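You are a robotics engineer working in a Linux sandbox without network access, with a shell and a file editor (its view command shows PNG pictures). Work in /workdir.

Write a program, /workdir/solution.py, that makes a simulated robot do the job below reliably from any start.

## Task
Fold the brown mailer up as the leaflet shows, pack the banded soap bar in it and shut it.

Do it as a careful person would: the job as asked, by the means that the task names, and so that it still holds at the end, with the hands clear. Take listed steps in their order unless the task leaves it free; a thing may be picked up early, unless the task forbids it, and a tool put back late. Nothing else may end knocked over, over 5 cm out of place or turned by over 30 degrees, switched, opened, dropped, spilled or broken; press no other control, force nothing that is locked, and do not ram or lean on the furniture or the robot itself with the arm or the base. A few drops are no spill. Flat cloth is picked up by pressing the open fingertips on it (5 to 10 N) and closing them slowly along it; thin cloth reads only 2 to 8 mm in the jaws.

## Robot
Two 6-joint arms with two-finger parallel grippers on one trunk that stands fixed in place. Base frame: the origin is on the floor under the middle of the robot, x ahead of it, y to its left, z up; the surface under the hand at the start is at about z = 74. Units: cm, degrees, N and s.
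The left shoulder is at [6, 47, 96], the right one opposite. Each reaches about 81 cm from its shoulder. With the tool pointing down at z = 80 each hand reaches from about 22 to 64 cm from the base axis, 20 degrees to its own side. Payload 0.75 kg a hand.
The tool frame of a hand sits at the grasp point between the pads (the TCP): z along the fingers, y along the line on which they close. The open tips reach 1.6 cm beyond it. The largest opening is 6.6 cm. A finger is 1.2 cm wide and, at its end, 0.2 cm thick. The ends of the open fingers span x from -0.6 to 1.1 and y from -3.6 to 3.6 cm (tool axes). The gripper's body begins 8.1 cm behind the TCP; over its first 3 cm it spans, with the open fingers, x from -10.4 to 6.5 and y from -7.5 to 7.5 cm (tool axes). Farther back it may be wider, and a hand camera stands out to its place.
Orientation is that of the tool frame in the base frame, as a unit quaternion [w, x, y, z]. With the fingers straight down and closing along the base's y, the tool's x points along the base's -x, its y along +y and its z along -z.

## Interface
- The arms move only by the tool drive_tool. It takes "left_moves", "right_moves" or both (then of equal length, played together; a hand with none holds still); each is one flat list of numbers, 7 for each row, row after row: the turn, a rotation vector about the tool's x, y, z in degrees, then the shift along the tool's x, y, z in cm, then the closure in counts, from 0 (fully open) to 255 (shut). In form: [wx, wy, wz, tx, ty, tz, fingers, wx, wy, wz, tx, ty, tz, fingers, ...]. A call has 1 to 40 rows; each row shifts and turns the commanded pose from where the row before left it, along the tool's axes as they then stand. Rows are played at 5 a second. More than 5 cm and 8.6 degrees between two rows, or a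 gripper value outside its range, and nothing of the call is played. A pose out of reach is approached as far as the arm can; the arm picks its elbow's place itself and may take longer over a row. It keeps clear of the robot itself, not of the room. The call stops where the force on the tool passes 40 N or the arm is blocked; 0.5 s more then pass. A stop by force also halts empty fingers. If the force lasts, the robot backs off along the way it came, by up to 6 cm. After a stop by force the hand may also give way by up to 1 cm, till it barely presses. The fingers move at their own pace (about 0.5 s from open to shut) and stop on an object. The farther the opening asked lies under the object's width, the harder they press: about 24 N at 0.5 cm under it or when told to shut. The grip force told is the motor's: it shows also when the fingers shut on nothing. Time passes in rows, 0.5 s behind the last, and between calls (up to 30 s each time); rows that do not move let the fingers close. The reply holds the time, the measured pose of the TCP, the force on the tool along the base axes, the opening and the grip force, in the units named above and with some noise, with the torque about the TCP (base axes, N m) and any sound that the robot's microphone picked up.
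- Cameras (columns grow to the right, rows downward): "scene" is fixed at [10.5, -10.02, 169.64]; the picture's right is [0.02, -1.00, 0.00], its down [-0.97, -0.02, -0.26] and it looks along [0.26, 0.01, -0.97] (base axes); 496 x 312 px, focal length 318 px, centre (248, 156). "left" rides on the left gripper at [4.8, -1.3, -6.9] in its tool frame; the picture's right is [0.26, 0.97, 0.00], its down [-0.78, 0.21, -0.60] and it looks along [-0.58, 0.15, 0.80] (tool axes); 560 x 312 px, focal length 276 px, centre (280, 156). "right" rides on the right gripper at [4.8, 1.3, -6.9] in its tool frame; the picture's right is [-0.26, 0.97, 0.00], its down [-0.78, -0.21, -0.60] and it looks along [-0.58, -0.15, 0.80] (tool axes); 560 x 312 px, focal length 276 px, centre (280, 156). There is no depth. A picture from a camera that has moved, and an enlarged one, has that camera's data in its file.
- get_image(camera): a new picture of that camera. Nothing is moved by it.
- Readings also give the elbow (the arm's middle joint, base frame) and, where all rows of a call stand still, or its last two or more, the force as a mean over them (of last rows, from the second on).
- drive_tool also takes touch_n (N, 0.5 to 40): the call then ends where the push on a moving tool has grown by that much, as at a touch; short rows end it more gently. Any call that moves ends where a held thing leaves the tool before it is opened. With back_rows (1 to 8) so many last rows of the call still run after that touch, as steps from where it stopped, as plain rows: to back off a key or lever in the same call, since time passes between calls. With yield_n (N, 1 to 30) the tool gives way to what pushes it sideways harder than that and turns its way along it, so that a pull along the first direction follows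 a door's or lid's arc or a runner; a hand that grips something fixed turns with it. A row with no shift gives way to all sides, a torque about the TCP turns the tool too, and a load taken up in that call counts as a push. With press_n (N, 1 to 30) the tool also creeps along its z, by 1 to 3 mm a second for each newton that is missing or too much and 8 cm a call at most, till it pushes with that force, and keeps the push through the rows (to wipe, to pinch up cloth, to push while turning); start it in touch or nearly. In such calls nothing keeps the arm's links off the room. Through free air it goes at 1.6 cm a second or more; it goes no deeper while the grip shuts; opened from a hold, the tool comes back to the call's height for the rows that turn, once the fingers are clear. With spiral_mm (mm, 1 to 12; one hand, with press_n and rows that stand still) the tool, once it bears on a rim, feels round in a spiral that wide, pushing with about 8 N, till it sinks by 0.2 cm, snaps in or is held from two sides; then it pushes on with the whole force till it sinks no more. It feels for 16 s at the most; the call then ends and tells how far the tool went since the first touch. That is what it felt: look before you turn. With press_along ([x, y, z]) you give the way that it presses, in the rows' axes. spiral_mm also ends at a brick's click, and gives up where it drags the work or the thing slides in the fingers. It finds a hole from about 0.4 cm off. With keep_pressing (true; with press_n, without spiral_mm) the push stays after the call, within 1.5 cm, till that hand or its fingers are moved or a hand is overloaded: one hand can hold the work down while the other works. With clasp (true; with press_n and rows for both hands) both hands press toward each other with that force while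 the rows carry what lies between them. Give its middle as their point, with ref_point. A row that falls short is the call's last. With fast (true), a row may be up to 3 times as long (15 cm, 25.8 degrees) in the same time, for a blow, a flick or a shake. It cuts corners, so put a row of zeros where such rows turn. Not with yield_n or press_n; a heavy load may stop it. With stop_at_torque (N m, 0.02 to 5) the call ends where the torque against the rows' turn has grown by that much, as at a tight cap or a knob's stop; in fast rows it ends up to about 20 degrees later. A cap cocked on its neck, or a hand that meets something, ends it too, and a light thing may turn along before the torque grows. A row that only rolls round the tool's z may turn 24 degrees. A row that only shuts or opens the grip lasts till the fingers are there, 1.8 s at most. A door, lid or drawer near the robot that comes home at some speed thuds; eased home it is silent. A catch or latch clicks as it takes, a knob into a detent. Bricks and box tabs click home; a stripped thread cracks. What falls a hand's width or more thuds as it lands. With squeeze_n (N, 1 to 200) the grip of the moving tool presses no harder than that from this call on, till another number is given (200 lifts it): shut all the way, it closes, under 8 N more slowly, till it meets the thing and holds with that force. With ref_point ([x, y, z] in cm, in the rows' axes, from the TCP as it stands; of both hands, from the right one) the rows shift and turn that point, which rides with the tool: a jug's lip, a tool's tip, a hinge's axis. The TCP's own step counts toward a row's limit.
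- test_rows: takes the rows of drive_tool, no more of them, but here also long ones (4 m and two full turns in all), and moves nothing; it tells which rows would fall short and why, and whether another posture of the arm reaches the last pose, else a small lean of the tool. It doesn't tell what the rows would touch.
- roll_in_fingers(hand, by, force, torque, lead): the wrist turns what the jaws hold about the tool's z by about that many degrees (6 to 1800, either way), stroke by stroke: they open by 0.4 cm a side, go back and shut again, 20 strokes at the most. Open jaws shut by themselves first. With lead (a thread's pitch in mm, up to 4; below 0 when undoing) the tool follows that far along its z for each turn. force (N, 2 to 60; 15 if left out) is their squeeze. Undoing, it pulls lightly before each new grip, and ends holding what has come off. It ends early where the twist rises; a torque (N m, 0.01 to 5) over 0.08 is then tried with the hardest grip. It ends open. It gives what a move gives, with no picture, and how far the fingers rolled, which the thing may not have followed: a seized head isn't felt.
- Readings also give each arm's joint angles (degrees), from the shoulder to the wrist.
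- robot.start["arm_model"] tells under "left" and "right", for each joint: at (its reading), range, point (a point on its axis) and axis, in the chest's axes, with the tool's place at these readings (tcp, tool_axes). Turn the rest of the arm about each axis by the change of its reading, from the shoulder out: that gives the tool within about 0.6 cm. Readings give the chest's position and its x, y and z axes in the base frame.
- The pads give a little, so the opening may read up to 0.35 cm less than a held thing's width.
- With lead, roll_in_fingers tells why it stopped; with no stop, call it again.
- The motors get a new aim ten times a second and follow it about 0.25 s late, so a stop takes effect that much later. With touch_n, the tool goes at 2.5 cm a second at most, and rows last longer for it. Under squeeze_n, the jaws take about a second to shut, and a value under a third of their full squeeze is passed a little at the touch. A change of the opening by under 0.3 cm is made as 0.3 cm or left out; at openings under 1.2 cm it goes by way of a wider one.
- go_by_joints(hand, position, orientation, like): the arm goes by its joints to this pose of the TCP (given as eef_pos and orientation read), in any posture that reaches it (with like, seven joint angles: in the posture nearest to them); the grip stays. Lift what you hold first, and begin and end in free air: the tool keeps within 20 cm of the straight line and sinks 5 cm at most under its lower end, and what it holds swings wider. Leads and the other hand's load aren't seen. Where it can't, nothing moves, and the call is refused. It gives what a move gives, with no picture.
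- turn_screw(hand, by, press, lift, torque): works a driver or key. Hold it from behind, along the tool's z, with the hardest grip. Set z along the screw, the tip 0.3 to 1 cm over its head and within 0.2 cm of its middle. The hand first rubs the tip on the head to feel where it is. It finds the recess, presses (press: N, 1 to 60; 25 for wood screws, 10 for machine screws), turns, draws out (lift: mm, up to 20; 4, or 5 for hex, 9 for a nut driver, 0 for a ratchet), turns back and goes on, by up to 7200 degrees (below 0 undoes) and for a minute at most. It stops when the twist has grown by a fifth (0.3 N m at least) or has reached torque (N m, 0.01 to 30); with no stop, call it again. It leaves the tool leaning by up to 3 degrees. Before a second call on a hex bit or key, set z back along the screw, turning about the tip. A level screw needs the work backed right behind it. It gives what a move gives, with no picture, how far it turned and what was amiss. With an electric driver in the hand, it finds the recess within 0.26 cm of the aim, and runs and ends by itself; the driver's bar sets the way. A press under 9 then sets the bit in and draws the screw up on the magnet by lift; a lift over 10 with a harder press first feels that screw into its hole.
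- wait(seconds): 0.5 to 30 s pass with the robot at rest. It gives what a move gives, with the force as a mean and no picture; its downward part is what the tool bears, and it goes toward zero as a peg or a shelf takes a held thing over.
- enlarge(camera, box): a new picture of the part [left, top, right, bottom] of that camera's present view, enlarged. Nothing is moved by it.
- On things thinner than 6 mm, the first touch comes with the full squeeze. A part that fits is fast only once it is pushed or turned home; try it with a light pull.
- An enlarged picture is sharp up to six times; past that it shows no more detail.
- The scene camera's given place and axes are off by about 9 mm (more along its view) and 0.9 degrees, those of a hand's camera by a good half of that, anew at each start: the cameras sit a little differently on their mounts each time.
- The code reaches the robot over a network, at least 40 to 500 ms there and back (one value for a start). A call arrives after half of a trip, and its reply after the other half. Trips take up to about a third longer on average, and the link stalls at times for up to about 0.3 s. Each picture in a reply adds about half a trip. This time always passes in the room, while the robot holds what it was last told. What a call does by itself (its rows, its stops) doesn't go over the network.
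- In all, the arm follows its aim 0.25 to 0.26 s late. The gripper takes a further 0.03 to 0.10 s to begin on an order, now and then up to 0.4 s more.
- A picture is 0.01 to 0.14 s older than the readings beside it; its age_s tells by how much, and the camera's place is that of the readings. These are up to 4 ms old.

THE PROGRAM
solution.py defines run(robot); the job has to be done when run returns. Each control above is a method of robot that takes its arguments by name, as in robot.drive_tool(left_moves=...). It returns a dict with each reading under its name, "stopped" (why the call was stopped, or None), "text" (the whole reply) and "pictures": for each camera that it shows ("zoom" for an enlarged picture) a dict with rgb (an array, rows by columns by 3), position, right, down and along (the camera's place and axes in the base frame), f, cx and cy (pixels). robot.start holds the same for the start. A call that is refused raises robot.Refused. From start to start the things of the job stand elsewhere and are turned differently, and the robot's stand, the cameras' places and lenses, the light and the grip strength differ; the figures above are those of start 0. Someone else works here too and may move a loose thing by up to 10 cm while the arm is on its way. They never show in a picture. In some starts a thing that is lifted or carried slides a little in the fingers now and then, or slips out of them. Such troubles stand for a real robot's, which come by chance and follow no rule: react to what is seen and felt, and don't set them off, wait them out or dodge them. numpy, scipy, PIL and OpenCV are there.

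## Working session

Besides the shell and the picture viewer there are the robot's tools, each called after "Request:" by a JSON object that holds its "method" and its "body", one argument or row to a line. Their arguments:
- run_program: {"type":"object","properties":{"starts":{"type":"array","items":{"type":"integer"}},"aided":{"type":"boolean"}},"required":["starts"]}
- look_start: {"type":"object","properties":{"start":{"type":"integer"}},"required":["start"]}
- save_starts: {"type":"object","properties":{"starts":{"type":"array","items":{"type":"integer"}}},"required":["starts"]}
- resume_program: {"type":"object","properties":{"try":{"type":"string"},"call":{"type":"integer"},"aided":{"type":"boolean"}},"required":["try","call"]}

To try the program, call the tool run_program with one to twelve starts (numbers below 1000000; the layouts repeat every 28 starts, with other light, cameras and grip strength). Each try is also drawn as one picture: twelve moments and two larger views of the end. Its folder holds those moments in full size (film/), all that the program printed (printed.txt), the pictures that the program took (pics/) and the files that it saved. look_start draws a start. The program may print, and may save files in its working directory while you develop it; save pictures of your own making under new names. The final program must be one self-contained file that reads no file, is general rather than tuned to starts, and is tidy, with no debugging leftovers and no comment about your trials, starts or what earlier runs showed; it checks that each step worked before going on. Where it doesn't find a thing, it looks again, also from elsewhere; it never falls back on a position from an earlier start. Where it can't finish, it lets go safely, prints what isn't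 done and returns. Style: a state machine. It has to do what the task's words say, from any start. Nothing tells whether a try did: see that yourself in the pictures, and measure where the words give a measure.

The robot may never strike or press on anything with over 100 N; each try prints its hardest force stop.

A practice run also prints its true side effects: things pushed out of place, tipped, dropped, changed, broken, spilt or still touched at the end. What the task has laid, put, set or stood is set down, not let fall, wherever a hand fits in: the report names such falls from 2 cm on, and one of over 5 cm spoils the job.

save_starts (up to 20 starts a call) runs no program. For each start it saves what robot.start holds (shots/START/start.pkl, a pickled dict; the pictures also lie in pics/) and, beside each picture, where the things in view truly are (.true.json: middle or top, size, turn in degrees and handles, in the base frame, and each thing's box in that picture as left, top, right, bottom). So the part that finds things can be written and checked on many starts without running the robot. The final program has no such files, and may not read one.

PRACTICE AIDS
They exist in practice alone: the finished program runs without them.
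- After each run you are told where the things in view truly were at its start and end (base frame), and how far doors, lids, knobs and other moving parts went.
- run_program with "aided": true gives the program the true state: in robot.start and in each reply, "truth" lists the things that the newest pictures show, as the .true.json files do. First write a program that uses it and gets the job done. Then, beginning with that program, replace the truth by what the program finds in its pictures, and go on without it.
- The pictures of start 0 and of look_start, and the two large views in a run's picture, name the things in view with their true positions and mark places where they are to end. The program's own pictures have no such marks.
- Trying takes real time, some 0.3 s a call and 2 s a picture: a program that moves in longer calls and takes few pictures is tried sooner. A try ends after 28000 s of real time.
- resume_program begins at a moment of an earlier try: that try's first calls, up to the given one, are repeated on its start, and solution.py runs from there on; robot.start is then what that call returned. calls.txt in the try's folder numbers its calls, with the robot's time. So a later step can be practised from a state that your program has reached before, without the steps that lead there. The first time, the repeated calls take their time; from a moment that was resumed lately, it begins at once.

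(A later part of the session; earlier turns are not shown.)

View /tmp/s.png

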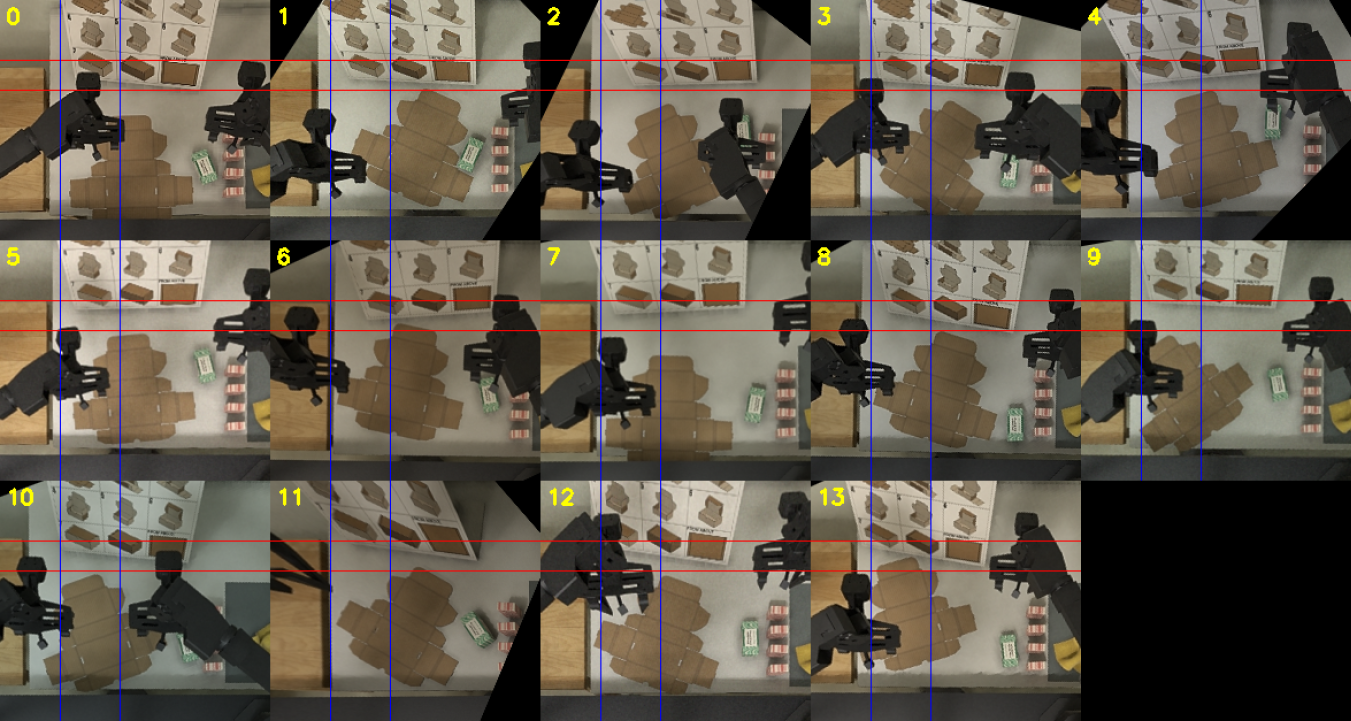

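```bash
cd /workdir; wc -l dev/*.py dev/head.txt; cat dev/head.txt; cat dev/core.py
```

```text
    16 dev/an1.py
    26 dev/an2.py
    42 dev/an3.py
    29 dev/an4.py
    22 dev/an5.py
   104 dev/box.py
    51 dev/coll.py
   385 dev/core.py
    81 dev/dbg.py
    10 dev/e1.py
    28 dev/e10.py
    16 dev/e11.py
    19 dev/e2.py
    12 dev/e3.py
    32 dev/e4.py
    28 dev/e5.py
    21 dev/e6.py
    28 dev/e7.py
    29 dev/e8.py
    20 dev/e9.py
    44 dev/earscan.py
     7 dev/exp.py
    33 dev/kin.py
   112 dev/lib0.py
    14 dev/lk.py
    24 dev/scan.py
   320 dev/see.py
   798 dev/task.py
   594 dev/task_v1.py
    71 dev/vis0.py
     6 dev/head.txt
  3022 total
"""Fold a mailer up from its flat blank, pack the soap bar in it and shut it.

The hands' cameras first look at the flat blank from all round, which tells where the blank lies and how far the arms
are off their readings. A state machine then goes through the leaflet's steps; after each it fits a model of the
mailer to three pictures, and goes on only when the step is seen done. Units: cm, degrees, N.
"""
import re
from collections import namedtuple

import cv2
import numpy as np
from scipy import ndimage
from scipy.optimize import least_squares
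from scipy.spatial.transform import Rotation

HANDS = ("left", "right")
SIDE = {"left": 1, "right": -1}
TABLE = 74.0
UP = np.array([0.0, 0.0, 1.0])


class Trouble(Exception):
    """A step did not come out as it should; it may be tried again."""


class Lost(Exception):
    """The job cannot go on."""


# ---------------------------------------------------------------- geometry

def vec(*values):
    return np.array(values, float)


def unit(v):
    v = np.asarray(v, float)
    return v / np.linalg.norm(v)


def cross(a, b):
    return a[..., [1, 2, 0]] * b[..., [2, 0, 1]] - a[..., [2, 0, 1]] * b[..., [1, 2, 0]]


def turn(rotvec):
    """Rotation matrix of a rotation vector given in degrees."""
    x, y, z = rotvec
    size = (x * x + y * y + z * z) ** 0.5
    if size < 1e-9:
        return np.eye(3)
    k = np.array([[0, -z, y], [z, 0, -x], [-y, x, 0]]) / size
    angle = np.radians(size)
    return np.eye(3) + np.sin(angle) * k + (1 - np.cos(angle)) * (k @ k)


def rotvec(R):
    """Rotation vector, in degrees, of a rotation matrix."""
    v = vec(R[2, 1] - R[1, 2], R[0, 2] - R[2, 0], R[1, 0] - R[0, 1]) / 2
    sine, cosine = np.sqrt(v @ v), (R[0, 0] + R[1, 1] + R[2, 2] - 1) / 2
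    if cosine < -0.9:
        return np.degrees(Rotation.from_matrix(R).as_rotvec())
    return np.degrees(v * (np.arctan2(sine, cosine) / sine if sine > 1e-9 else 1.0))


def rx(a):
    return turn((a, 0, 0))


def ry(a):
    return turn((0, a, 0))


def rz(a):
    return turn((0, 0, a))


def sin(a):
    return np.sin(np.radians(a))


def cos(a):
    return np.cos(np.radians(a))


def wrap(a):
    return (a + 180.0) % 360.0 - 180.0


def tool_axes(z, x):
    """Tool frame with the fingers along z and its x axis as near to x as can be."""
    z = unit(z)
    x = np.asarray(x, float)
    x = unit(x - z * (x @ z))
    return np.column_stack([x, cross(z, x), z])


def lean(forward, sideways):
    """Direction of fingers that point down, tipped this far ahead and to the left (degrees)."""
    size = np.hypot(forward, sideways)
    return vec(forward * sin(size) / max(size, 1e-9), sideways * sin(size) / max(size, 1e-9), -cos(size))


def slanted(name, tilt, bearing, roll):
    """Axes of a hand whose fingers lean by `tilt` ahead (bearing 0) or toward the other hand's side (90)."""
    s = SIDE[name]
    return tool_axes(lean(tilt * cos(bearing), -s * tilt * sin(bearing)), (-1, 0, 0)) @ rz(s * roll)


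DOWN = tool_axes((0, 0, -1), (-1, 0, 0))


# ---------------------------------------------------------------- arms

JOINTS = [0, 1, 3, 4, 5, 6]
FRICTION = vec(0.15, 0.75, 0.25, 0.15, 0.25, 0.15)       # lag of each joint, degrees
STIFFNESS = vec(43, 265, 227, 10.4, 37, 10.4) * 1.5      # N m / rad
FULL_GAP = 6.6
OPEN, SHUT = 0, 255
TIP = vec(0.45, 0.0, 1.6)                                # end of the shut fingers, tool axes


def finger_tip(finger, gap=FULL_GAP):
    """End of the pad of the finger on the tool's +y (1) or -y (-1) side."""
    return TIP + vec(0, finger * gap / 2, 0)


def closure(gap):
    return float(np.clip(SHUT * (1 - gap / FULL_GAP), OPEN, SHUT))


class Aim:
    """Where the tool point `at` is to be, the tool's axes, the closure, and the push there (N)."""

    def __init__(self, point, R, grip=None, at=TIP, push=(0, 0, 0)):
        self.point, self.R, self.grip = np.array(point, float), R, grip
        self.at, self.push = np.array(at, float), np.array(push, float)

    @property
    def tcp(self):
        return self.point - self.R @ self.at

    def but(self, shift=(0, 0, 0), **changes):
        fields = dict(point=self.point + shift, R=self.R, grip=self.grip, at=self.at, push=self.push)
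        return Aim(**{**fields, **changes})


class Arm:
    """One arm: its kinematics, its calibration, and what it was last told."""

    def __init__(self, name, start):
        model = start["arm_model"][name]
        chest = vec(*start["chest position"])
        self.name = name
        self.zero = vec(*model["at"])[JOINTS]
        self.limits = np.array(model["range"], float)[JOINTS]
        self.axes = np.array([unit(model["axis"][j]) for j in JOINTS])
        self.points = np.array(model["point"], float)[JOINTS] + chest
        self.home = (vec(*model["tcp"]) + chest, Rotation.from_matrix(np.array(model["tool_axes"]).T).as_matrix())
        self.offsets, self.shift = np.zeros(6), np.zeros(3)     # true angles and base against the readings
        self.bias, self.friction = np.zeros(6), FRICTION.copy()  # what a command has to lead by
        self.read(start)
        self.command = self.chain(self.q)[:2]
        self.aim = Aim(*self.pose(), OPEN, at=(0, 0, 0))
        self.goal = self.q.copy()

    def read(self, reply):
        w, x, y, z = reply[self.name + "_orientation"]
        angles = vec(*reply[self.name + "_joint angles"])[JOINTS]
        self.q = self.solve(vec(*reply[self.name + "_eef_pos"]), Rotation.from_quat([x, y, z, w]).as_matrix(), angles)
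        self.gap = reply[self.name + "_finger_gap"]
        self.force = vec(*reply[self.name + "_ft_force"])  #DEV

    def correct(self, offsets, shift):
        self.offsets, self.shift = offsets, shift
        self.rest()

    def rest(self):
        """Take the place where the hand is for its aim."""
        self.goal, self.aim = self.q.copy(), Aim(*self.pose(), self.aim.grip, at=(0, 0, 0))

    def chain(self, q):
        R, t = np.eye(3), np.zeros(3)
        axes, points = np.empty((6, 3)), np.empty((6, 3))
        for j in range(6):
            axes[j], points[j] = R @ self.axes[j], R @ self.points[j] + t
            R = R @ turn(self.axes[j] * (q[j] - self.zero[j]))
            t = points[j] - R @ self.points[j]
        return R @ self.home[0] + t, R @ self.home[1], axes, points

    def solve(self, p, R, q):
        q = np.array(q, float)
        for _ in range(30):
            p1, R1, axes, points = self.chain(q)
            error = np.concatenate([p - p1, 20 * np.radians(rotvec(R @ R1.T))])
            if error @ error < 1e-5:
                break
            J = np.vstack([cross(axes, p1 - points).T, 20 * axes.T])
            step = np.linalg.solve(J.T @ J + 0.01 * np.eye(6), J.T @ error)
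            q += np.degrees(step * min(1.0, 0.4 / max(np.abs(step).max(), 1e-9)))
        return q

    def pose(self, q=None):
        """True pose of the TCP at these joint readings."""
        p, R = self.chain((self.q if q is None else q) + self.offsets)[:2]
        return p + self.shift, R

    def where(self, at=None):
        p, R = self.pose()
        return p + R @ (self.aim.at if at is None else at)

    def miss(self):
        """From the aim to where its tool point truly is."""
        return self.where() - self.aim.point

    def posture(self, p, R):
        """Rough joint angles for a pose: elbow up, wrist bent downward."""
        wrist = p - 20 * R[:, 2] - self.points[1]
        reach = np.linalg.norm(wrist)
        half = np.degrees(np.arccos(min(reach / 60.6, 1.0)))
        rise = np.degrees(np.arcsin(wrist[2] / reach))
        q = vec(np.degrees(np.arctan2(wrist[1], wrist[0])) * self.axes[0, 2], 78.7 - rise - half, 2 * half + 11.3, 0, 0, 0)
        axes = self.chain(q)[2]
        forearm = unit(axes[3] * np.sign(axes[3] @ wrist))
        under = cross(axes[4], forearm)
        q[3] = np.degrees(np.arctan2(R[:, 2] @ cross(axes[3], under), R[:, 2] @ under))
        q[4] = np.degrees(np.arccos(np.clip(R[:, 2] @ forearm, -1, 1)))
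        _, bent, axes, _ = self.chain(q)
        q[5] = rotvec(R @ bent.T) @ axes[5]
        return q

    def readings_for(self, p, R, near=None):
        seed = self.posture(p - self.shift, R) if near is None else near + self.offsets
        q = self.solve(p - self.shift, R, seed) - self.offsets
        beyond = (q < self.limits[:, 0] + 2) | (q > self.limits[:, 1] - 2)
        if beyond.any() or np.linalg.norm(self.pose(q)[0] - p) > 0.1:
            raise Trouble(f"the {self.name} hand does not reach {np.round(p, 1)}")
        return q

    def reaches(self, aim):
        """Whether the hand gets there with the elbow still bent."""
        try:
            return self.readings_for(aim.tcp, aim.R)[2] > 42
        except Trouble:
            return False

    def give(self, q, at, push):
        """How far the joints yield to their own weight and to a push at a tool point (degrees)."""
        p, R, axes, points = self.chain(q)
        levers = cross(axes, p + R @ at - points) / 100
        sag = cross(axes, p - 10 * R[:, 2] - points)[:, 2] * vec(0, 0.017, 0.02, 0.04, 0.05, 0)
        return np.degrees(levers @ push / STIFFNESS) + sag


class Hands:
    """Both arms, driven along true poses with their friction and sag made up for."""

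    def __init__(self, robot):
        self.robot = robot
        self.arms = {name: Arm(name, robot.start) for name in HANDS}
        for arm in self.arms.values():
            arm.bias = -arm.give(arm.q, TIP, np.zeros(3))
        self.clicks = 0

    def __getitem__(self, name):
        return self.arms[name]

    def take(self, reply):
        self.reply = reply
        self.clicks += "click" in reply.get("heard", "")
        for arm in self.arms.values():
            arm.read(reply)

    def _trace(self, ways, step):
        """Joint readings, tool point, push and closure for every row of the ways."""
        rows = {name: [] for name in ways}
        last = {name: self[name].aim for name in ways}
        q = {name: self[name].goal for name in ways}
        for i in range(max(len(way) for way in ways.values())):
            legs, count = {}, 1
            for name, way in ways.items():
                a, b = last[name], way[min(i, len(way) - 1)]
                b = b.but(grip=a.grip) if b.grip is None else b
                begin, swing = a.tcp + a.R @ b.at, rotvec(a.R.T @ b.R)
                legs[name], last[name] = (a, b, begin, swing), b
                count = max(count, np.linalg.norm(b.point - begin) / step, np.linalg.norm(swing) / min(6.5, 6 * step),
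                            np.linalg.norm(b.push - a.push) / 8)
            count = int(np.ceil(count - 1e-6))
            for name, (a, b, begin, swing) in legs.items():
                for f in np.arange(1, count + 1) / count:
                    R = a.R @ turn(swing * f)
                    q[name] = self[name].readings_for(begin + (b.point - begin) * f - R @ b.at, R, q[name])
                    rows[name].append((q[name], b.at, a.push + (b.push - a.push) * f, a.grip + (b.grip - a.grip) * f))
        return rows, last

    def _shorten(self, commands):
        """The same commands with rows put in wherever one would step too far."""
        short = {name: [] for name in commands}
        last = {name: self[name].command for name in commands}
        for row in zip(*commands.values()):
            steps = {name: (p - last[name][0], rotvec(last[name][1].T @ R), grip) for name, (p, R, grip) in zip(commands, row)}
            count = int(max(max(np.linalg.norm(shift) / 4.8, np.linalg.norm(swing) / 8.4) for shift, swing, _ in steps.values())) + 1
            for name, (shift, swing, grip) in steps.items():
                p, R = last[name]
                short[name] += [(p + shift * f, R @ turn(swing * f), grip) for f in np.arange(1, count + 1) / count]
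                last[name] = short[name][-1][:2]
        return short

    def _play(self, commands, **options):
        """Send commanded poses (p, R, closure), as many for each hand, as rows."""
        commands = self._shorten(commands)
        first, count = 0, len(next(iter(commands.values())))
        while first < count:
            moves, end = {}, min(first + 40, count)
            for name, poses in commands.items():
                (p0, R0), flat = self[name].command, []
                for p, R, grip in poses[first:end]:
                    flat += [*rotvec(R0.T @ R), *(R0.T @ (p - p0)), grip]
                    p0, R0 = p, R
                moves[name + "_moves"] = [float(v) for v in flat]
            self.take(self.robot.drive_tool(**moves, **options))
            slipped = re.search(r"row (\d+).*held thing left", self.reply["stopped"] or "")
            if (self.reply["stopped"] and not slipped) or "out of reach" in self.reply["text"]:
                for name in commands:
                    self[name].rest()
                    self[name].command = self[name].chain(self[name].q)[:2]
                raise Trouble(self.reply["stopped"] or "a pose was out of reach")
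            first = min(first + max(int(slipped[1]), 1), end) if slipped else end
            for name, poses in commands.items():
                self[name].command = poses[first - 1][:2]
            if slipped:
                self.agree(*commands)

    def agree(self, *names):
        """Make the robot's commanded poses the ones kept here, after a move that fell short."""
        for name in names:
            p, R = self[name].command
            x, y, z, w = Rotation.from_matrix(R).as_quat()
            self.take(self.robot.go_by_joints(hand=name, position=[float(v) for v in p], orientation=[float(v) for v in (w, x, y, z)]))

    def _follow(self, rows, last, free, dwell, **options):
        commands, slip = {}, {}
        for name, trace in rows.items():
            arm, poses = self[name], []
            before, slip[name] = arm.q if free else arm.goal, np.zeros(6)
            for q, at, push, grip in trace:
                slip[name] = np.clip(slip[name] + (q - before) / 0.05, -1, 1)
                rest, before = q + arm.bias + arm.give(q, at, push), q
                poses.append((*arm.chain(rest + arm.friction * slip[name])[:2], grip))
            commands[name] = poses + poses[-1:] * dwell + [(*arm.chain(rest)[:2], grip)]
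        self._play(commands, **options)
        for name, trace in rows.items():
            arm = self[name]
            arm.aim, arm.goal = last[name], trace[-1][0]
            if free:
                short = np.clip(arm.goal - arm.q, -1.0, 1.0)
                arm.bias += 0.35 * short
                arm.friction = np.clip(arm.friction + 0.15 * short * slip[name], 0.3 * FRICTION, 2.5 * FRICTION)

    def move(self, ways, step=2.5, free=True, dwell=1, **options):
        """Move each named hand straight through its aims, `step` cm a row. In free air the miss is learnt."""
        ways = {name: [way] if isinstance(way, Aim) else list(way) for name, way in ways.items()}
        self._follow(*self._trace(ways, step), free, dwell, **options)

    def travel(self, ways):
        """Swing each named hand through its aims by the joints."""
        ways = {name: [way] if isinstance(way, Aim) else list(way) for name, way in ways.items()}
        rows, last = {name: [] for name in ways}, {name: self[name].aim for name in ways}
        q = {name: self[name].goal for name in ways}
        for i in range(max(len(way) for way in ways.values())):
            legs, count = {}, 1
            for name, way in ways.items():
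                arm, a, b = self[name], last[name], way[min(i, len(way) - 1)]
                last[name] = b = b.but(grip=a.grip) if b.grip is None else b
                legs[name] = (q[name], arm.readings_for(b.tcp, b.R), a.grip, b)
                q[name] = legs[name][1]
                poses = [arm.chain(v)[:2] for v in np.linspace(*legs[name][:2], 9)]
                for (p0, R0), (p1, R1) in zip(poses, poses[1:]):
                    count = max(count, 8 * np.linalg.norm(p1 - p0) / 3.0, 8 * np.linalg.norm(rotvec(R0.T @ R1)) / 6.5)
            count = int(np.ceil(count))
            for name, (begin, end, grip, b) in legs.items():
                rows[name] += [(begin + (end - begin) * f, b.at, np.zeros(3), grip + (b.grip - grip) * f)
                               for f in np.arange(1, count + 1) / count]
        self._follow(rows, last, True, 1)

    def settle(self, *names, within=0.12):
        """Bring hands that stand in free air onto their aims."""
        for _ in range(6):
            off = [name for name in names if np.linalg.norm(self[name].miss()) > within]
            if not off:
                return
            self.move({name: self[name].aim for name in off})
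```

```bash
cd /workdir; cat dev/box.py; cat dev/see.py
```

```text
# ---------------------------------------------------------------- the mailer

CARD = 0.3


def _panels():
    """name: (parent, a point on its crease, the way out across the crease, outline) on the flat blank."""
    def across(*half):
        return [*half, *[(x, -y) for x, y in half[::-1]]]

    def along(*half):
        return [*half, *[(-x, y) for x, y in half[::-1]]]

    panels = {
        "base": (None, (-5.15, 0), (1, 0), across((-5.15, 8.82), (5.14, 8.82))),
        "front": ("base", (-5.15, 0), (-1, 0), across((-9.9, 0.4), (-10.6, 1.0), (-10.6, 8.55), (-5.15, 8.55))),
        "back": ("base", (5.14, 0), (1, 0), across((5.14, 8.55), (10.65, 8.55))),
        "lid": ("back", (10.65, 0), (1, 0), across((10.65, 7.8), (20.61, 7.8))),
        "tuck": ("lid", (20.61, 0), (1, 0), across((20.61, 7.3), (23.6, 7.3), (24.5, 7.05), (25.2, 6.4), (25.45, 5.5))),
    }
    ear = [(5.5, 8.5), (5.5, 12.95), (5.85, 13.3), (8.85, 13.3), (10.3, 10.7), (10.45, 8.5)]
    wing = [(10.8, 7.72), (10.9, 8.2), (11.4, 9.3), (12.3, 10.35), (13.6, 11.4), (15.25, 12.38), (18.35, 12.38), (20.05, 7.72)]
    for side, s in SIDE.items():
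        for name, parent, crease, outline in (
                ("front ear", "front", 8.5, [(-x, y) for x, y in ear]),
                ("back ear", "back", 8.5, ear),
                ("wing", "lid", 7.72, wing),
                ("outer", "base", 8.82, along((-5.25, 8.82), (-5.25, 14.34))),
                ("top", f"{side} outer", 14.34, along((-4.92, 14.34), (-4.92, 15.01))),
                ("inner", f"{side} top", 15.01, along((-4.89, 15.01), (-4.6, 20.38), (-0.95, 20.38), (-0.9, 20.68)))):
            panels[f"{side} {name}"] = (parent, (0, s * crease), (0, s), [(x, s * y) for x, y in outline])
    return panels


def _rims(spacing=0.5):
    """Points along the panels' edges: which panel, where on the blank, and the way out there."""
    rims = []
    for index, (*_, outline) in enumerate(PANELS.values()):
        corners = np.array([(x, y, 0.0) for x, y in outline])
        sense = np.sign(cross(corners, np.roll(corners, -1, 0))[:, 2].sum())
        for a, b in zip(corners, np.roll(corners, -1, 0)):
            length = np.linalg.norm(b - a)
            if length > 1.0:
                way = unit(b - a)
                rims += [(index, a + way * t, sense * cross(way, UP)) for t in np.linspace(0.3, length - 0.3, int(length / spacing))]
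    return [np.array(column) for column in zip(*rims)]


PANELS = _panels()
RIM_PANEL, RIM_SPOT, RIM_OUT = _rims()
LOCKED = (90.0, 81.0, 99.0)     # outer wall, top and inner wall of a side whose tab is in its slot


def side_folds(side, outer, top, inner):
    return {f"{side} outer": outer, f"{side} top": top, f"{side} inner": inner}


class Mailer:
    """Where the mailer's base lies, and how far each crease is folded."""

    def __init__(self, x, y, yaw, folds=None):
        self.centre, self.yaw = vec(x, y, TABLE), yaw
        self.folds = {**dict.fromkeys(PANELS, 0.0), **(folds or {})}

    @property
    def place(self):
        return vec(*self.centre[:2], self.yaw)

    def locked(self, panel):
        """Whether this is a part of a side wall whose tab is in its slot."""
        side, _, part = panel.partition(" ")
        return side in HANDS and part != "wing" and side_folds(side, *LOCKED).items() <= self.folds.items()

    def frame(self, panel="base", folds=None):
        """Rotation and shift that take points of the flat blank to where that panel has them."""
        parent, crease, out, _ = PANELS[panel]
        R, t = self.frame(parent, folds) if parent else (rz(self.yaw), self.centre)
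        angle = (folds or {}).get(panel, self.folds[panel])
        fold, pivot = turn((out[1] * angle, -out[0] * angle, 0)), vec(*crease, CARD / 2)
        return R @ fold, t + R @ (pivot - fold @ pivot)

    def point(self, x, y, z, panel="base", folds=None):
        R, t = self.frame(panel, folds)
        return t + R @ vec(x, y, z)

    def way(self, x, y, z):
        return rz(self.yaw) @ vec(x, y, z)

    def axes(self, z, x):
        return tool_axes(self.way(*z), self.way(*x))

    def points(self, panels, spots):
        """Where spots of the blank are now, given the numbers of their panels."""
        R, t = map(np.array, zip(*map(self.frame, PANELS)))
        return np.einsum("nij,nj->ni", R[panels], spots) + t[panels]

    def faces(self):
        """Corners of both faces of every panel."""
        for panel, (*_, outline) in PANELS.items():
            R, t = self.frame(panel)
            for z in (0.0, CARD):
                yield np.array([(x, y, z) for x, y in outline]) @ R.T + t


# ---------------------------------------------------------------- seeing

def camera_pose(picture):
    """Place and axes (right, down, along) of a camera as its picture gives them."""
    axes = np.column_stack([picture[key] for key in ("right", "down", "along")])
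    return vec(*picture["position"]), Rotation.from_matrix(axes).as_matrix()


def nudged(pose, change):
    """A pose shifted along (cm) and turned about (degrees) its own axes."""
    p, R = pose
    return p + R @ change[:3], R @ turn(change[3:])


def chained(first, second):
    return first[0] + first[1] @ second[0], first[1] @ second[1]


def between(first, second):
    """The second pose in the frame of the first."""
    return first[1].T @ (second[0] - first[0]), first[1].T @ second[1]


class View:
    """A picture, the pose that it was taken from, and what its colours say."""

    def __init__(self, picture, pose):
        self.pose, self.f, self.middle = pose, picture["f"], vec(picture["cx"], picture["cy"])
        rgb = cv2.GaussianBlur(picture["rgb"].astype(np.float32), (0, 0), 0.8)
        unclipped = rgb[rgb.max(2) < 250]
        white = np.median(unclipped[unclipped[:, 2] >= np.percentile(unclipped[:, 2], 85)], axis=0)
        red, green, blue = np.moveaxis(rgb / white + 0.02, 2, 0)
        warmth, tint, light = np.log(red / blue), np.log(green / np.sqrt(red * blue)), (red + green + blue) / 3
        self.brown = red - blue
        self.card = ((warmth > 0.25) & (np.abs(tint) < 0.2)).astype(np.float32)
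        self.bare = ((self.card == 0) & (light > 0.4)).astype(np.float32)
        self.green = (np.log(green / red) > 0.14) & (tint > 0.07) & (light > 0.2)
        rows, columns = np.indices(light.shape) + 0.5
        x, y, _ = np.moveaxis(self.ground(np.dstack([columns, rows])), 2, 0)
        self.evidence = (self.card * ((x > 12) & (x < 64) & (y > -36) & (y < 23)) - self.bare).astype(np.float32)

    def project(self, points, pose=None):
        p, R = pose or self.pose
        q = (points - p) @ R
        return self.middle + self.f * q[..., :2] / np.maximum(q[..., 2:], 1.0)

    def ground(self, pixels, height=TABLE):
        """Where the rays through these pixels meet a level plane."""
        p, R = self.pose
        rays = (pixels - self.middle) / self.f @ R[:, :2].T + R[:, 2]
        return p + rays * (height - p[2]) / np.minimum(rays[..., 2:], -1e-3)

    @staticmethod
    def sample(image, pixels):
        return ndimage.map_coordinates(image, [pixels[..., 1] - 0.5, pixels[..., 0] - 0.5], order=1)

    def mask(self, box):
        """The pixels that the mailer covers."""
        mask = np.zeros(self.card.shape, np.uint8)
        for corners in box.faces():
            cv2.fillPoly(mask, [np.clip((self.project(corners) - 0.5) * 16, -1e5, 1e5).astype(np.int32)], 1, shift=4)
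        return mask

    def contour(self, box):
        """Points on the mailer's outline in this view: their panels, spots, pixels and outward normals."""
        low, high, ahead, out = (self.project(box.points(RIM_PANEL, RIM_SPOT + step))
                                 for step in (0, CARD * UP, 0.1 * cross(UP, RIM_OUT), 0.1 * RIM_OUT))
        normals = (ahead - low)[:, ::-1] * (1, -1)
        normals *= (np.sign((normals * (out - low)).sum(1)) / (np.linalg.norm(normals, axis=1) + 1e-9))[:, None]
        upper = (((high - low) * normals).sum(1) > 0)[:, None]
        pixels, mask = np.where(upper, high, low), self.mask(box).astype(np.float32)
        keep = ((pixels > 4) & (pixels < vec(*mask.shape[::-1]) - 4)).all(1) & (np.linalg.norm(ahead - low, axis=1) > 0.1)
        for step in (2.0, 4.0):
            keep &= self.sample(mask, pixels + step * normals) < 0.3
        return RIM_PANEL[keep], (RIM_SPOT + upper * CARD * UP)[keep], pixels[keep], normals[keep]

    def edges(self, pixels, normals, reach):
        """How far along each normal, within `reach` pixels, card gives way to bare ground (nan: nowhere)."""
        steps = np.arange(-2 * int(reach) - 6, 2 * int(reach) + 7) / 2
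        line = pixels[:, None] + normals[:, None] * steps[:, None]
        brown, card, bare = (self.sample(image, line) for image in (self.brown, self.card, self.bare))
        fall = np.maximum(brown[:, 4:-8] - brown[:, 8:-4], 0)
        steps = steps[6:-6]
        merit = fall * card[:, :-12] * bare[:, 12:] * (1 - 0.4 * np.abs(steps) / reach)
        best = merit.argmax(1)
        weights = np.maximum(fall - 0.5 * fall[np.arange(len(best)), best, None], 0) * (np.abs(steps - steps[best, None]) < 1.2)
        return np.where(merit.max(1) > 0.03, weights @ steps / (weights.sum(1) + 1e-9), np.nan)

    def scale(self, box):
        """Pixels to the cm at the mailer."""
        return self.f / np.linalg.norm(box.centre - self.pose[0])


def search(box, views, reach, swing, step=1.0):
    """The mailer moved, by up to `reach` cm and `swing` degrees, to where its outline suits the views best."""
    offsets = np.arange(-reach, reach + 1e-6, step)
    shifts = np.array([(x, y, 0) for x in offsets for y in offsets])
    yaws = np.arange(-swing, swing + 1e-6, 4 * step)
    scores = np.zeros((len(yaws), len(shifts)))
    for view in views:
        panels, spots, pixels, normals = (column[::3] for column in view.contour(box))
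        points = box.points(panels, spots)
        depths = (points - view.pose[0]) @ view.pose[1][:, 2]
        outward = normals @ view.pose[1][:, :2].T * (depths / view.f * view.scale(box) * 0.7 * step)[:, None]
        for i, yaw in enumerate(yaws):
            for sign in (1, -1):
                moved = (points - sign * outward - box.centre) @ rz(yaw).T + box.centre
                scores[i] += sign * view.sample(view.evidence, view.project(moved + shifts[:, None])).sum(1)
    i, k = np.unravel_index(scores.argmax(), scores.shape)
    return Mailer(*(box.place + (*shifts[k, :2], yaws[i])), box.folds)


def align(views, build, leeway, reaches=(1.2, 0.9, 0.6, 0.4, 0.3, 0.3)):
    """Fit the mailer's outline to the views.

    `build` makes a mailer and the views' poses from numbers that stray from zero by about `leeway`.
    Gives the best numbers, and how many points of the outline were met of how many that were in sight."""
    leeway, x = np.asarray(leeway, float), np.zeros(len(leeway))
    for reach in reaches:
        box, poses = build(x)
        matches, seen = [], 0
        for view, pose in zip(views, poses):
            view.pose = pose
            panels, spots, pixels, normals = view.contour(box)
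            offsets = view.edges(pixels, normals, max(reach * view.scale(box), 2))
            found = np.isfinite(offsets)
            seen += (found | (view.sample(np.abs(view.evidence), pixels + 3 * normals) > 0.5)).sum()
            matches.append((panels[found], spots[found], (pixels + normals * offsets[:, None])[found], normals[found] / view.scale(box)))

        def misses(numbers):
            trial, trial_poses = build(numbers)
            return np.concatenate([((view.project(trial.points(panels, spots), pose) - pixels) * normals).sum(1)
                                   for view, pose, (panels, spots, pixels, normals) in zip(views, trial_poses, matches)])
        miss = misses(x)
        slopes = np.column_stack([(misses(x + step) - miss) * 100 for step in np.diag(leeway / 100)])
        change = np.zeros(len(x))
        for _ in range(4):
            weights = 1 / ((0.25 * reach + 0.1) ** 2 * (1 + ((miss + slopes @ change) / (0.25 * reach)) ** 2))
            change = -np.linalg.solve(slopes.T * weights @ slopes + np.eye(len(x)), slopes.T * weights @ miss + x / leeway)
        x = x + change * leeway
    for view, pose in zip(views, build(x)[1]):
        view.pose = pose
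    return x, int((np.abs(miss + slopes @ change) < 0.15).sum()), int(seen)


def locate_camera(view, box):
    """Correct a view's pose by the flat blank; tells whether the blank was seen well enough for that."""
    seeming = search(box, [view], 6, 12)
    back = rz(box.yaw - seeming.yaw)
    guess = box.centre + back @ (view.pose[0] - seeming.centre), back @ view.pose[1]
    _, met, seen = align([view], lambda x: (box, [nudged(guess, x)]), [1.5] * 3 + [3] * 3, (1.5, 1.2, 0.9, 0.6, 0.4, 0.3, 0.2, 0.2))
    return met > max(50, 0.7 * seen)


def follow(box, views, panels=()):
    """The mailer's place and the folds of these panels as the views have them, and the share of its outline that fits."""
    poses, count = [view.pose for view in views], 3 + len(panels)

    def build(x):
        folds = {**box.folds, **{panel: box.folds[panel] + change for panel, change in zip(panels, x[3:])}}
        return Mailer(*(box.place + x[:3]), folds), [nudged(pose, vec(0, 0, 0, *x[count + 3 * i:][:3])) for i, pose in enumerate(poses)]
    x, met, seen = align(views, build, [2, 2, 5] + [8] * len(panels) + [0.15] * 3 * len(views))
    for view, pose in zip(views, poses):
        view.pose = pose
    return build(x)[0], met / max(seen, 60)


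def likeliest(box, views, choices):
    """Of these sets of folds, the one with which the mailer covers the most card and the least bare ground."""
    def merit(folds):
        trial = Mailer(*box.place, {**box.folds, **folds})
        covered = sum(view.evidence[view.mask(trial) > 0].sum() / view.scale(box) ** 2 for view in views)
        return covered - 0.02 * sum(abs(angle - box.folds[panel]) for panel, angle in folds.items())
    return max(choices, key=merit)


def possible_folds(part):
    """The ways in which a panel, or a whole side wall, may stand."""
    if part in HANDS:
        loose = [(outer, curl / 2, curl / 2) for outer in range(0, 75, 10) for curl in range(0, 130, 30)]
        return [side_folds(part, *angles) for angles in [*loose, LOCKED]]
    low, high = {"lid": (-65, 95), "tuck": (0, 130)}.get(part, (-25, 115) if " " in part else (0, 110))
    return [{part: float(angle)} for angle in range(low, high + 1, 5)]


def track(box, views, parts=(), reach=12, swing=24):
    """Find the mailer again, these parts newly folded; gives it and the share of its outline that fits."""
    for step in (1.0, 0.5):
        box = search(box, views, reach, swing, step)
        for part in parts:
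            box.folds.update(likeliest(box, views, possible_folds(part)))
        free = [panel for panel, angle in box.folds.items() if abs(angle) > 2 and not box.locked(panel)]
        box, fit = follow(box, views, free)
        reach, swing = 1.0, 2.0
    return box, fit


SOAP = vec(10.5, 5.1, 3.0)
CUBE = np.array([(x, y, z) for x in (-0.5, 0.5) for y in (-0.5, 0.5) for z in (0, 1)])
Soap = namedtuple("Soap", "centre yaw size miss")


def find_soap(views):
    """Fit the soap bar, lying on any of its faces, to the green in the views; None if there is none."""
    blobs = []
    for view in views:
        count, labels, stats, _ = cv2.connectedComponentsWithStats(cv2.morphologyEx(view.green.astype(np.uint8), cv2.MORPH_OPEN, np.ones((2, 2))))
        rows, columns = np.nonzero((labels > 0) & (stats[labels, cv2.CC_STAT_AREA] > 12))
        pixels = np.column_stack([columns, rows]) + 0.5
        spots = view.ground(pixels, TABLE + 2.5)
        near = (np.abs(spots[:, :2] - (38, -12)) < (26, 36)).all(1)
        if near.sum() > 40:
            near &= np.linalg.norm(spots - np.median(spots[near], axis=0), axis=1) < 11
            blobs.append((view, pixels[near], spots[near]))
    if not blobs:
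        return None
    ways = np.array([(cos(a), sin(a)) for a in range(0, 360, 15)]).T
    spots = max((spots for *_, spots in blobs), key=len)
    (x, y), (first, second), heading = cv2.minAreaRect(spots[:, :2].astype(np.float32))

    def misses(place, size):
        corners = CUBE * size @ rz(place[2]).T + (*place[:2], TABLE)
        beyond = [((view.project(corners) @ ways).max(0) - (pixels @ ways).max(0) - 1) * np.linalg.norm(corners[0] - view.pose[0]) / view.f
                  for view, pixels, _ in blobs]
        return np.concatenate(beyond) - 0.2
    fits = [(least_squares(misses, (x, y, heading + 90 * (second > first)), args=(size,), loss="soft_l1", f_scale=0.15), size)
            for size in (SOAP, SOAP[[0, 2, 1]], SOAP[[1, 2, 0]])]
    fit, size = min(fits, key=lambda pair: pair[0].cost * pair[1][2])
    return Soap(vec(*fit.x[:2], TABLE), (fit.x[2] + 90) % 180 - 90, size, np.median(np.abs(fit.fun)))


def soap_in_place(soap, view):
    """Whether the green that a close view shows lies where the soap bar was found."""
    corners = CUBE * (soap.size + (2.0, 1.0, 0.2)) @ rz(soap.yaw).T + soap.centre
    outline = cv2.fillConvexPoly(np.zeros(view.green.shape, np.uint8), cv2.convexHull(view.project(corners).astype(np.int32)), 1)
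    pixels = np.argwhere(view.green)
    near = pixels[np.linalg.norm(view.ground(pixels[:, ::-1] + 0.5) - soap.centre, axis=1) < 16]
    return outline[tuple(near.T)].sum() > max(1500, 0.97 * len(near))


def soap_inside(box, views):
    """Whether the soap bar is seen lying in the tray."""
    spots = np.concatenate([view.ground(np.argwhere(view.green)[:, ::-1] + 0.5, TABLE + CARD + SOAP[2]) for view in views])
    spots = np.abs((spots - box.centre) @ rz(box.yaw))
    near, within = (spots[:, :2] < (16, 20)).all(1).sum(), (spots[:, :2] < (5.0, 8.0)).all(1).sum()
    return within > max(80, 0.9 * near)


# How the hands are held to look at the mailer: (lean, bearing, roll)
WATCH = (10, 70, 70)
STANCES = ((15, 55, 0), (25, 55, -60), (50, 90, -150), (50, 120, -30), (35, 90, 0), (50, 120, 0), (35, 90, 30),
           (25, 90, 150), (35, 20, -150), (35, 0, 150), (25, 0, 120))
# How far an arm may be off its readings: joints (degrees), base (cm), camera mount (cm, degrees)
ARM_LEEWAY = vec(0.7, 0.4, 0.6, 2.5, 2.5, 1.5, 0.8, 0.3, 0.15, 0.5, 0.5, 0.5, 0.6, 0.6, 0.6)


class Eyes:
    """The three cameras, and where they truly are."""

    def __init__(self, robot, hands):
        self.robot, self.hands = robot, hands
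        pictures = robot.start["pictures"]
        self.given = {name: between(hands[name].pose(), camera_pose(pictures[name])) for name in HANDS}
        self.mounts = dict(self.given)
        self.scene = View(pictures["scene"], camera_pose(pictures["scene"]))

    def hand_view(self, name):
        arm, picture = self.hands[name], self.robot.get_image(camera=name)["pictures"][name]
        arm.q = arm.solve(*chained(camera_pose(picture), between(self.given[name], (np.zeros(3), np.eye(3)))), arm.q)
        return View(picture, chained(arm.pose(), self.mounts[name]))

    def scene_view(self, middle, radius):
        """The scene camera's view, enlarged to what lies within `radius` of a point."""
        size = vec(*self.scene.card.shape[::-1])
        half = np.minimum(size / size[1] * radius * self.scene.f / np.linalg.norm(middle - self.scene.pose[0]), size / 2)
        centre = np.clip(self.scene.project(middle), half, size - half)
        reply = self.robot.enlarge(camera="scene", box=[int(round(v)) for v in (*(centre - half), *(centre + half))])
        return View(reply["pictures"]["zoom"], self.scene.pose)

    def views(self, box):
        return [*map(self.hand_view, HANDS), self.scene_view(box.point(3, 0, 4), 24)]

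    def stance(self, name, stance, target, distance):
        """Aim of an open hand whose camera has the target a little above its fingertips."""
        R, (offset, axes) = slanted(name, *stance), self.given[name]
        return Aim(target - R @ (distance * axes @ unit((0, -0.2, 1)) + offset), R, OPEN, at=(0, 0, 0))

    def sightings(self, name, box):
        """Joint readings and true camera poses of a hand that looks at the flat blank from all round."""
        found = []
        for stance in STANCES:
            self.hands.travel({name: self.stance(name, stance, np.clip(box.point(3, 0, 0), (30, -9, 0), (42, 4, TABLE)), 24)})
            view = self.hand_view(name)
            if locate_camera(view, box):
                found.append((self.hands[name].q, view.pose))
        return found

    def calibrate(self, box, sightings):
        """Fit both arms and the blank's place to the sightings; gives the blank and the typical miss (cm)."""
        def unpack(x):
            return Mailer(*(box.place + 3 * x[:3])), dict(zip(HANDS, x[3:].reshape(2, -1) * ARM_LEEWAY))

        def misses(x):
            blank, arms = unpack(x)
            rows = []
            for name, errors in arms.items():
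                for q, pose in sightings[name]:
                    p, R = self.hands[name].chain(q + errors[:6])[:2]
                    p, R = chained((p + errors[6:9], R), nudged(self.given[name], errors[9:]))
                    true_p, true_R = chained((blank.centre, rz(blank.yaw)), between((box.centre, rz(box.yaw)), pose))
                    rows.append([*(p - true_p + 18 * (R - true_R)[:, 2]), *(0.3 * rotvec(R @ true_R.T))])
            return np.array(rows)
        x = least_squares(lambda x: np.append(misses(x) / 0.1, x), np.zeros(33), loss="soft_l1", f_scale=2.0).x
        blank, arms = unpack(x)
        for name, errors in arms.items():
            self.hands[name].correct(errors[:6], errors[6:9])
            self.mounts[name] = nudged(self.given[name], errors[9:])
        return blank, np.sqrt(np.mean(misses(x)[:, :3] ** 2))
```

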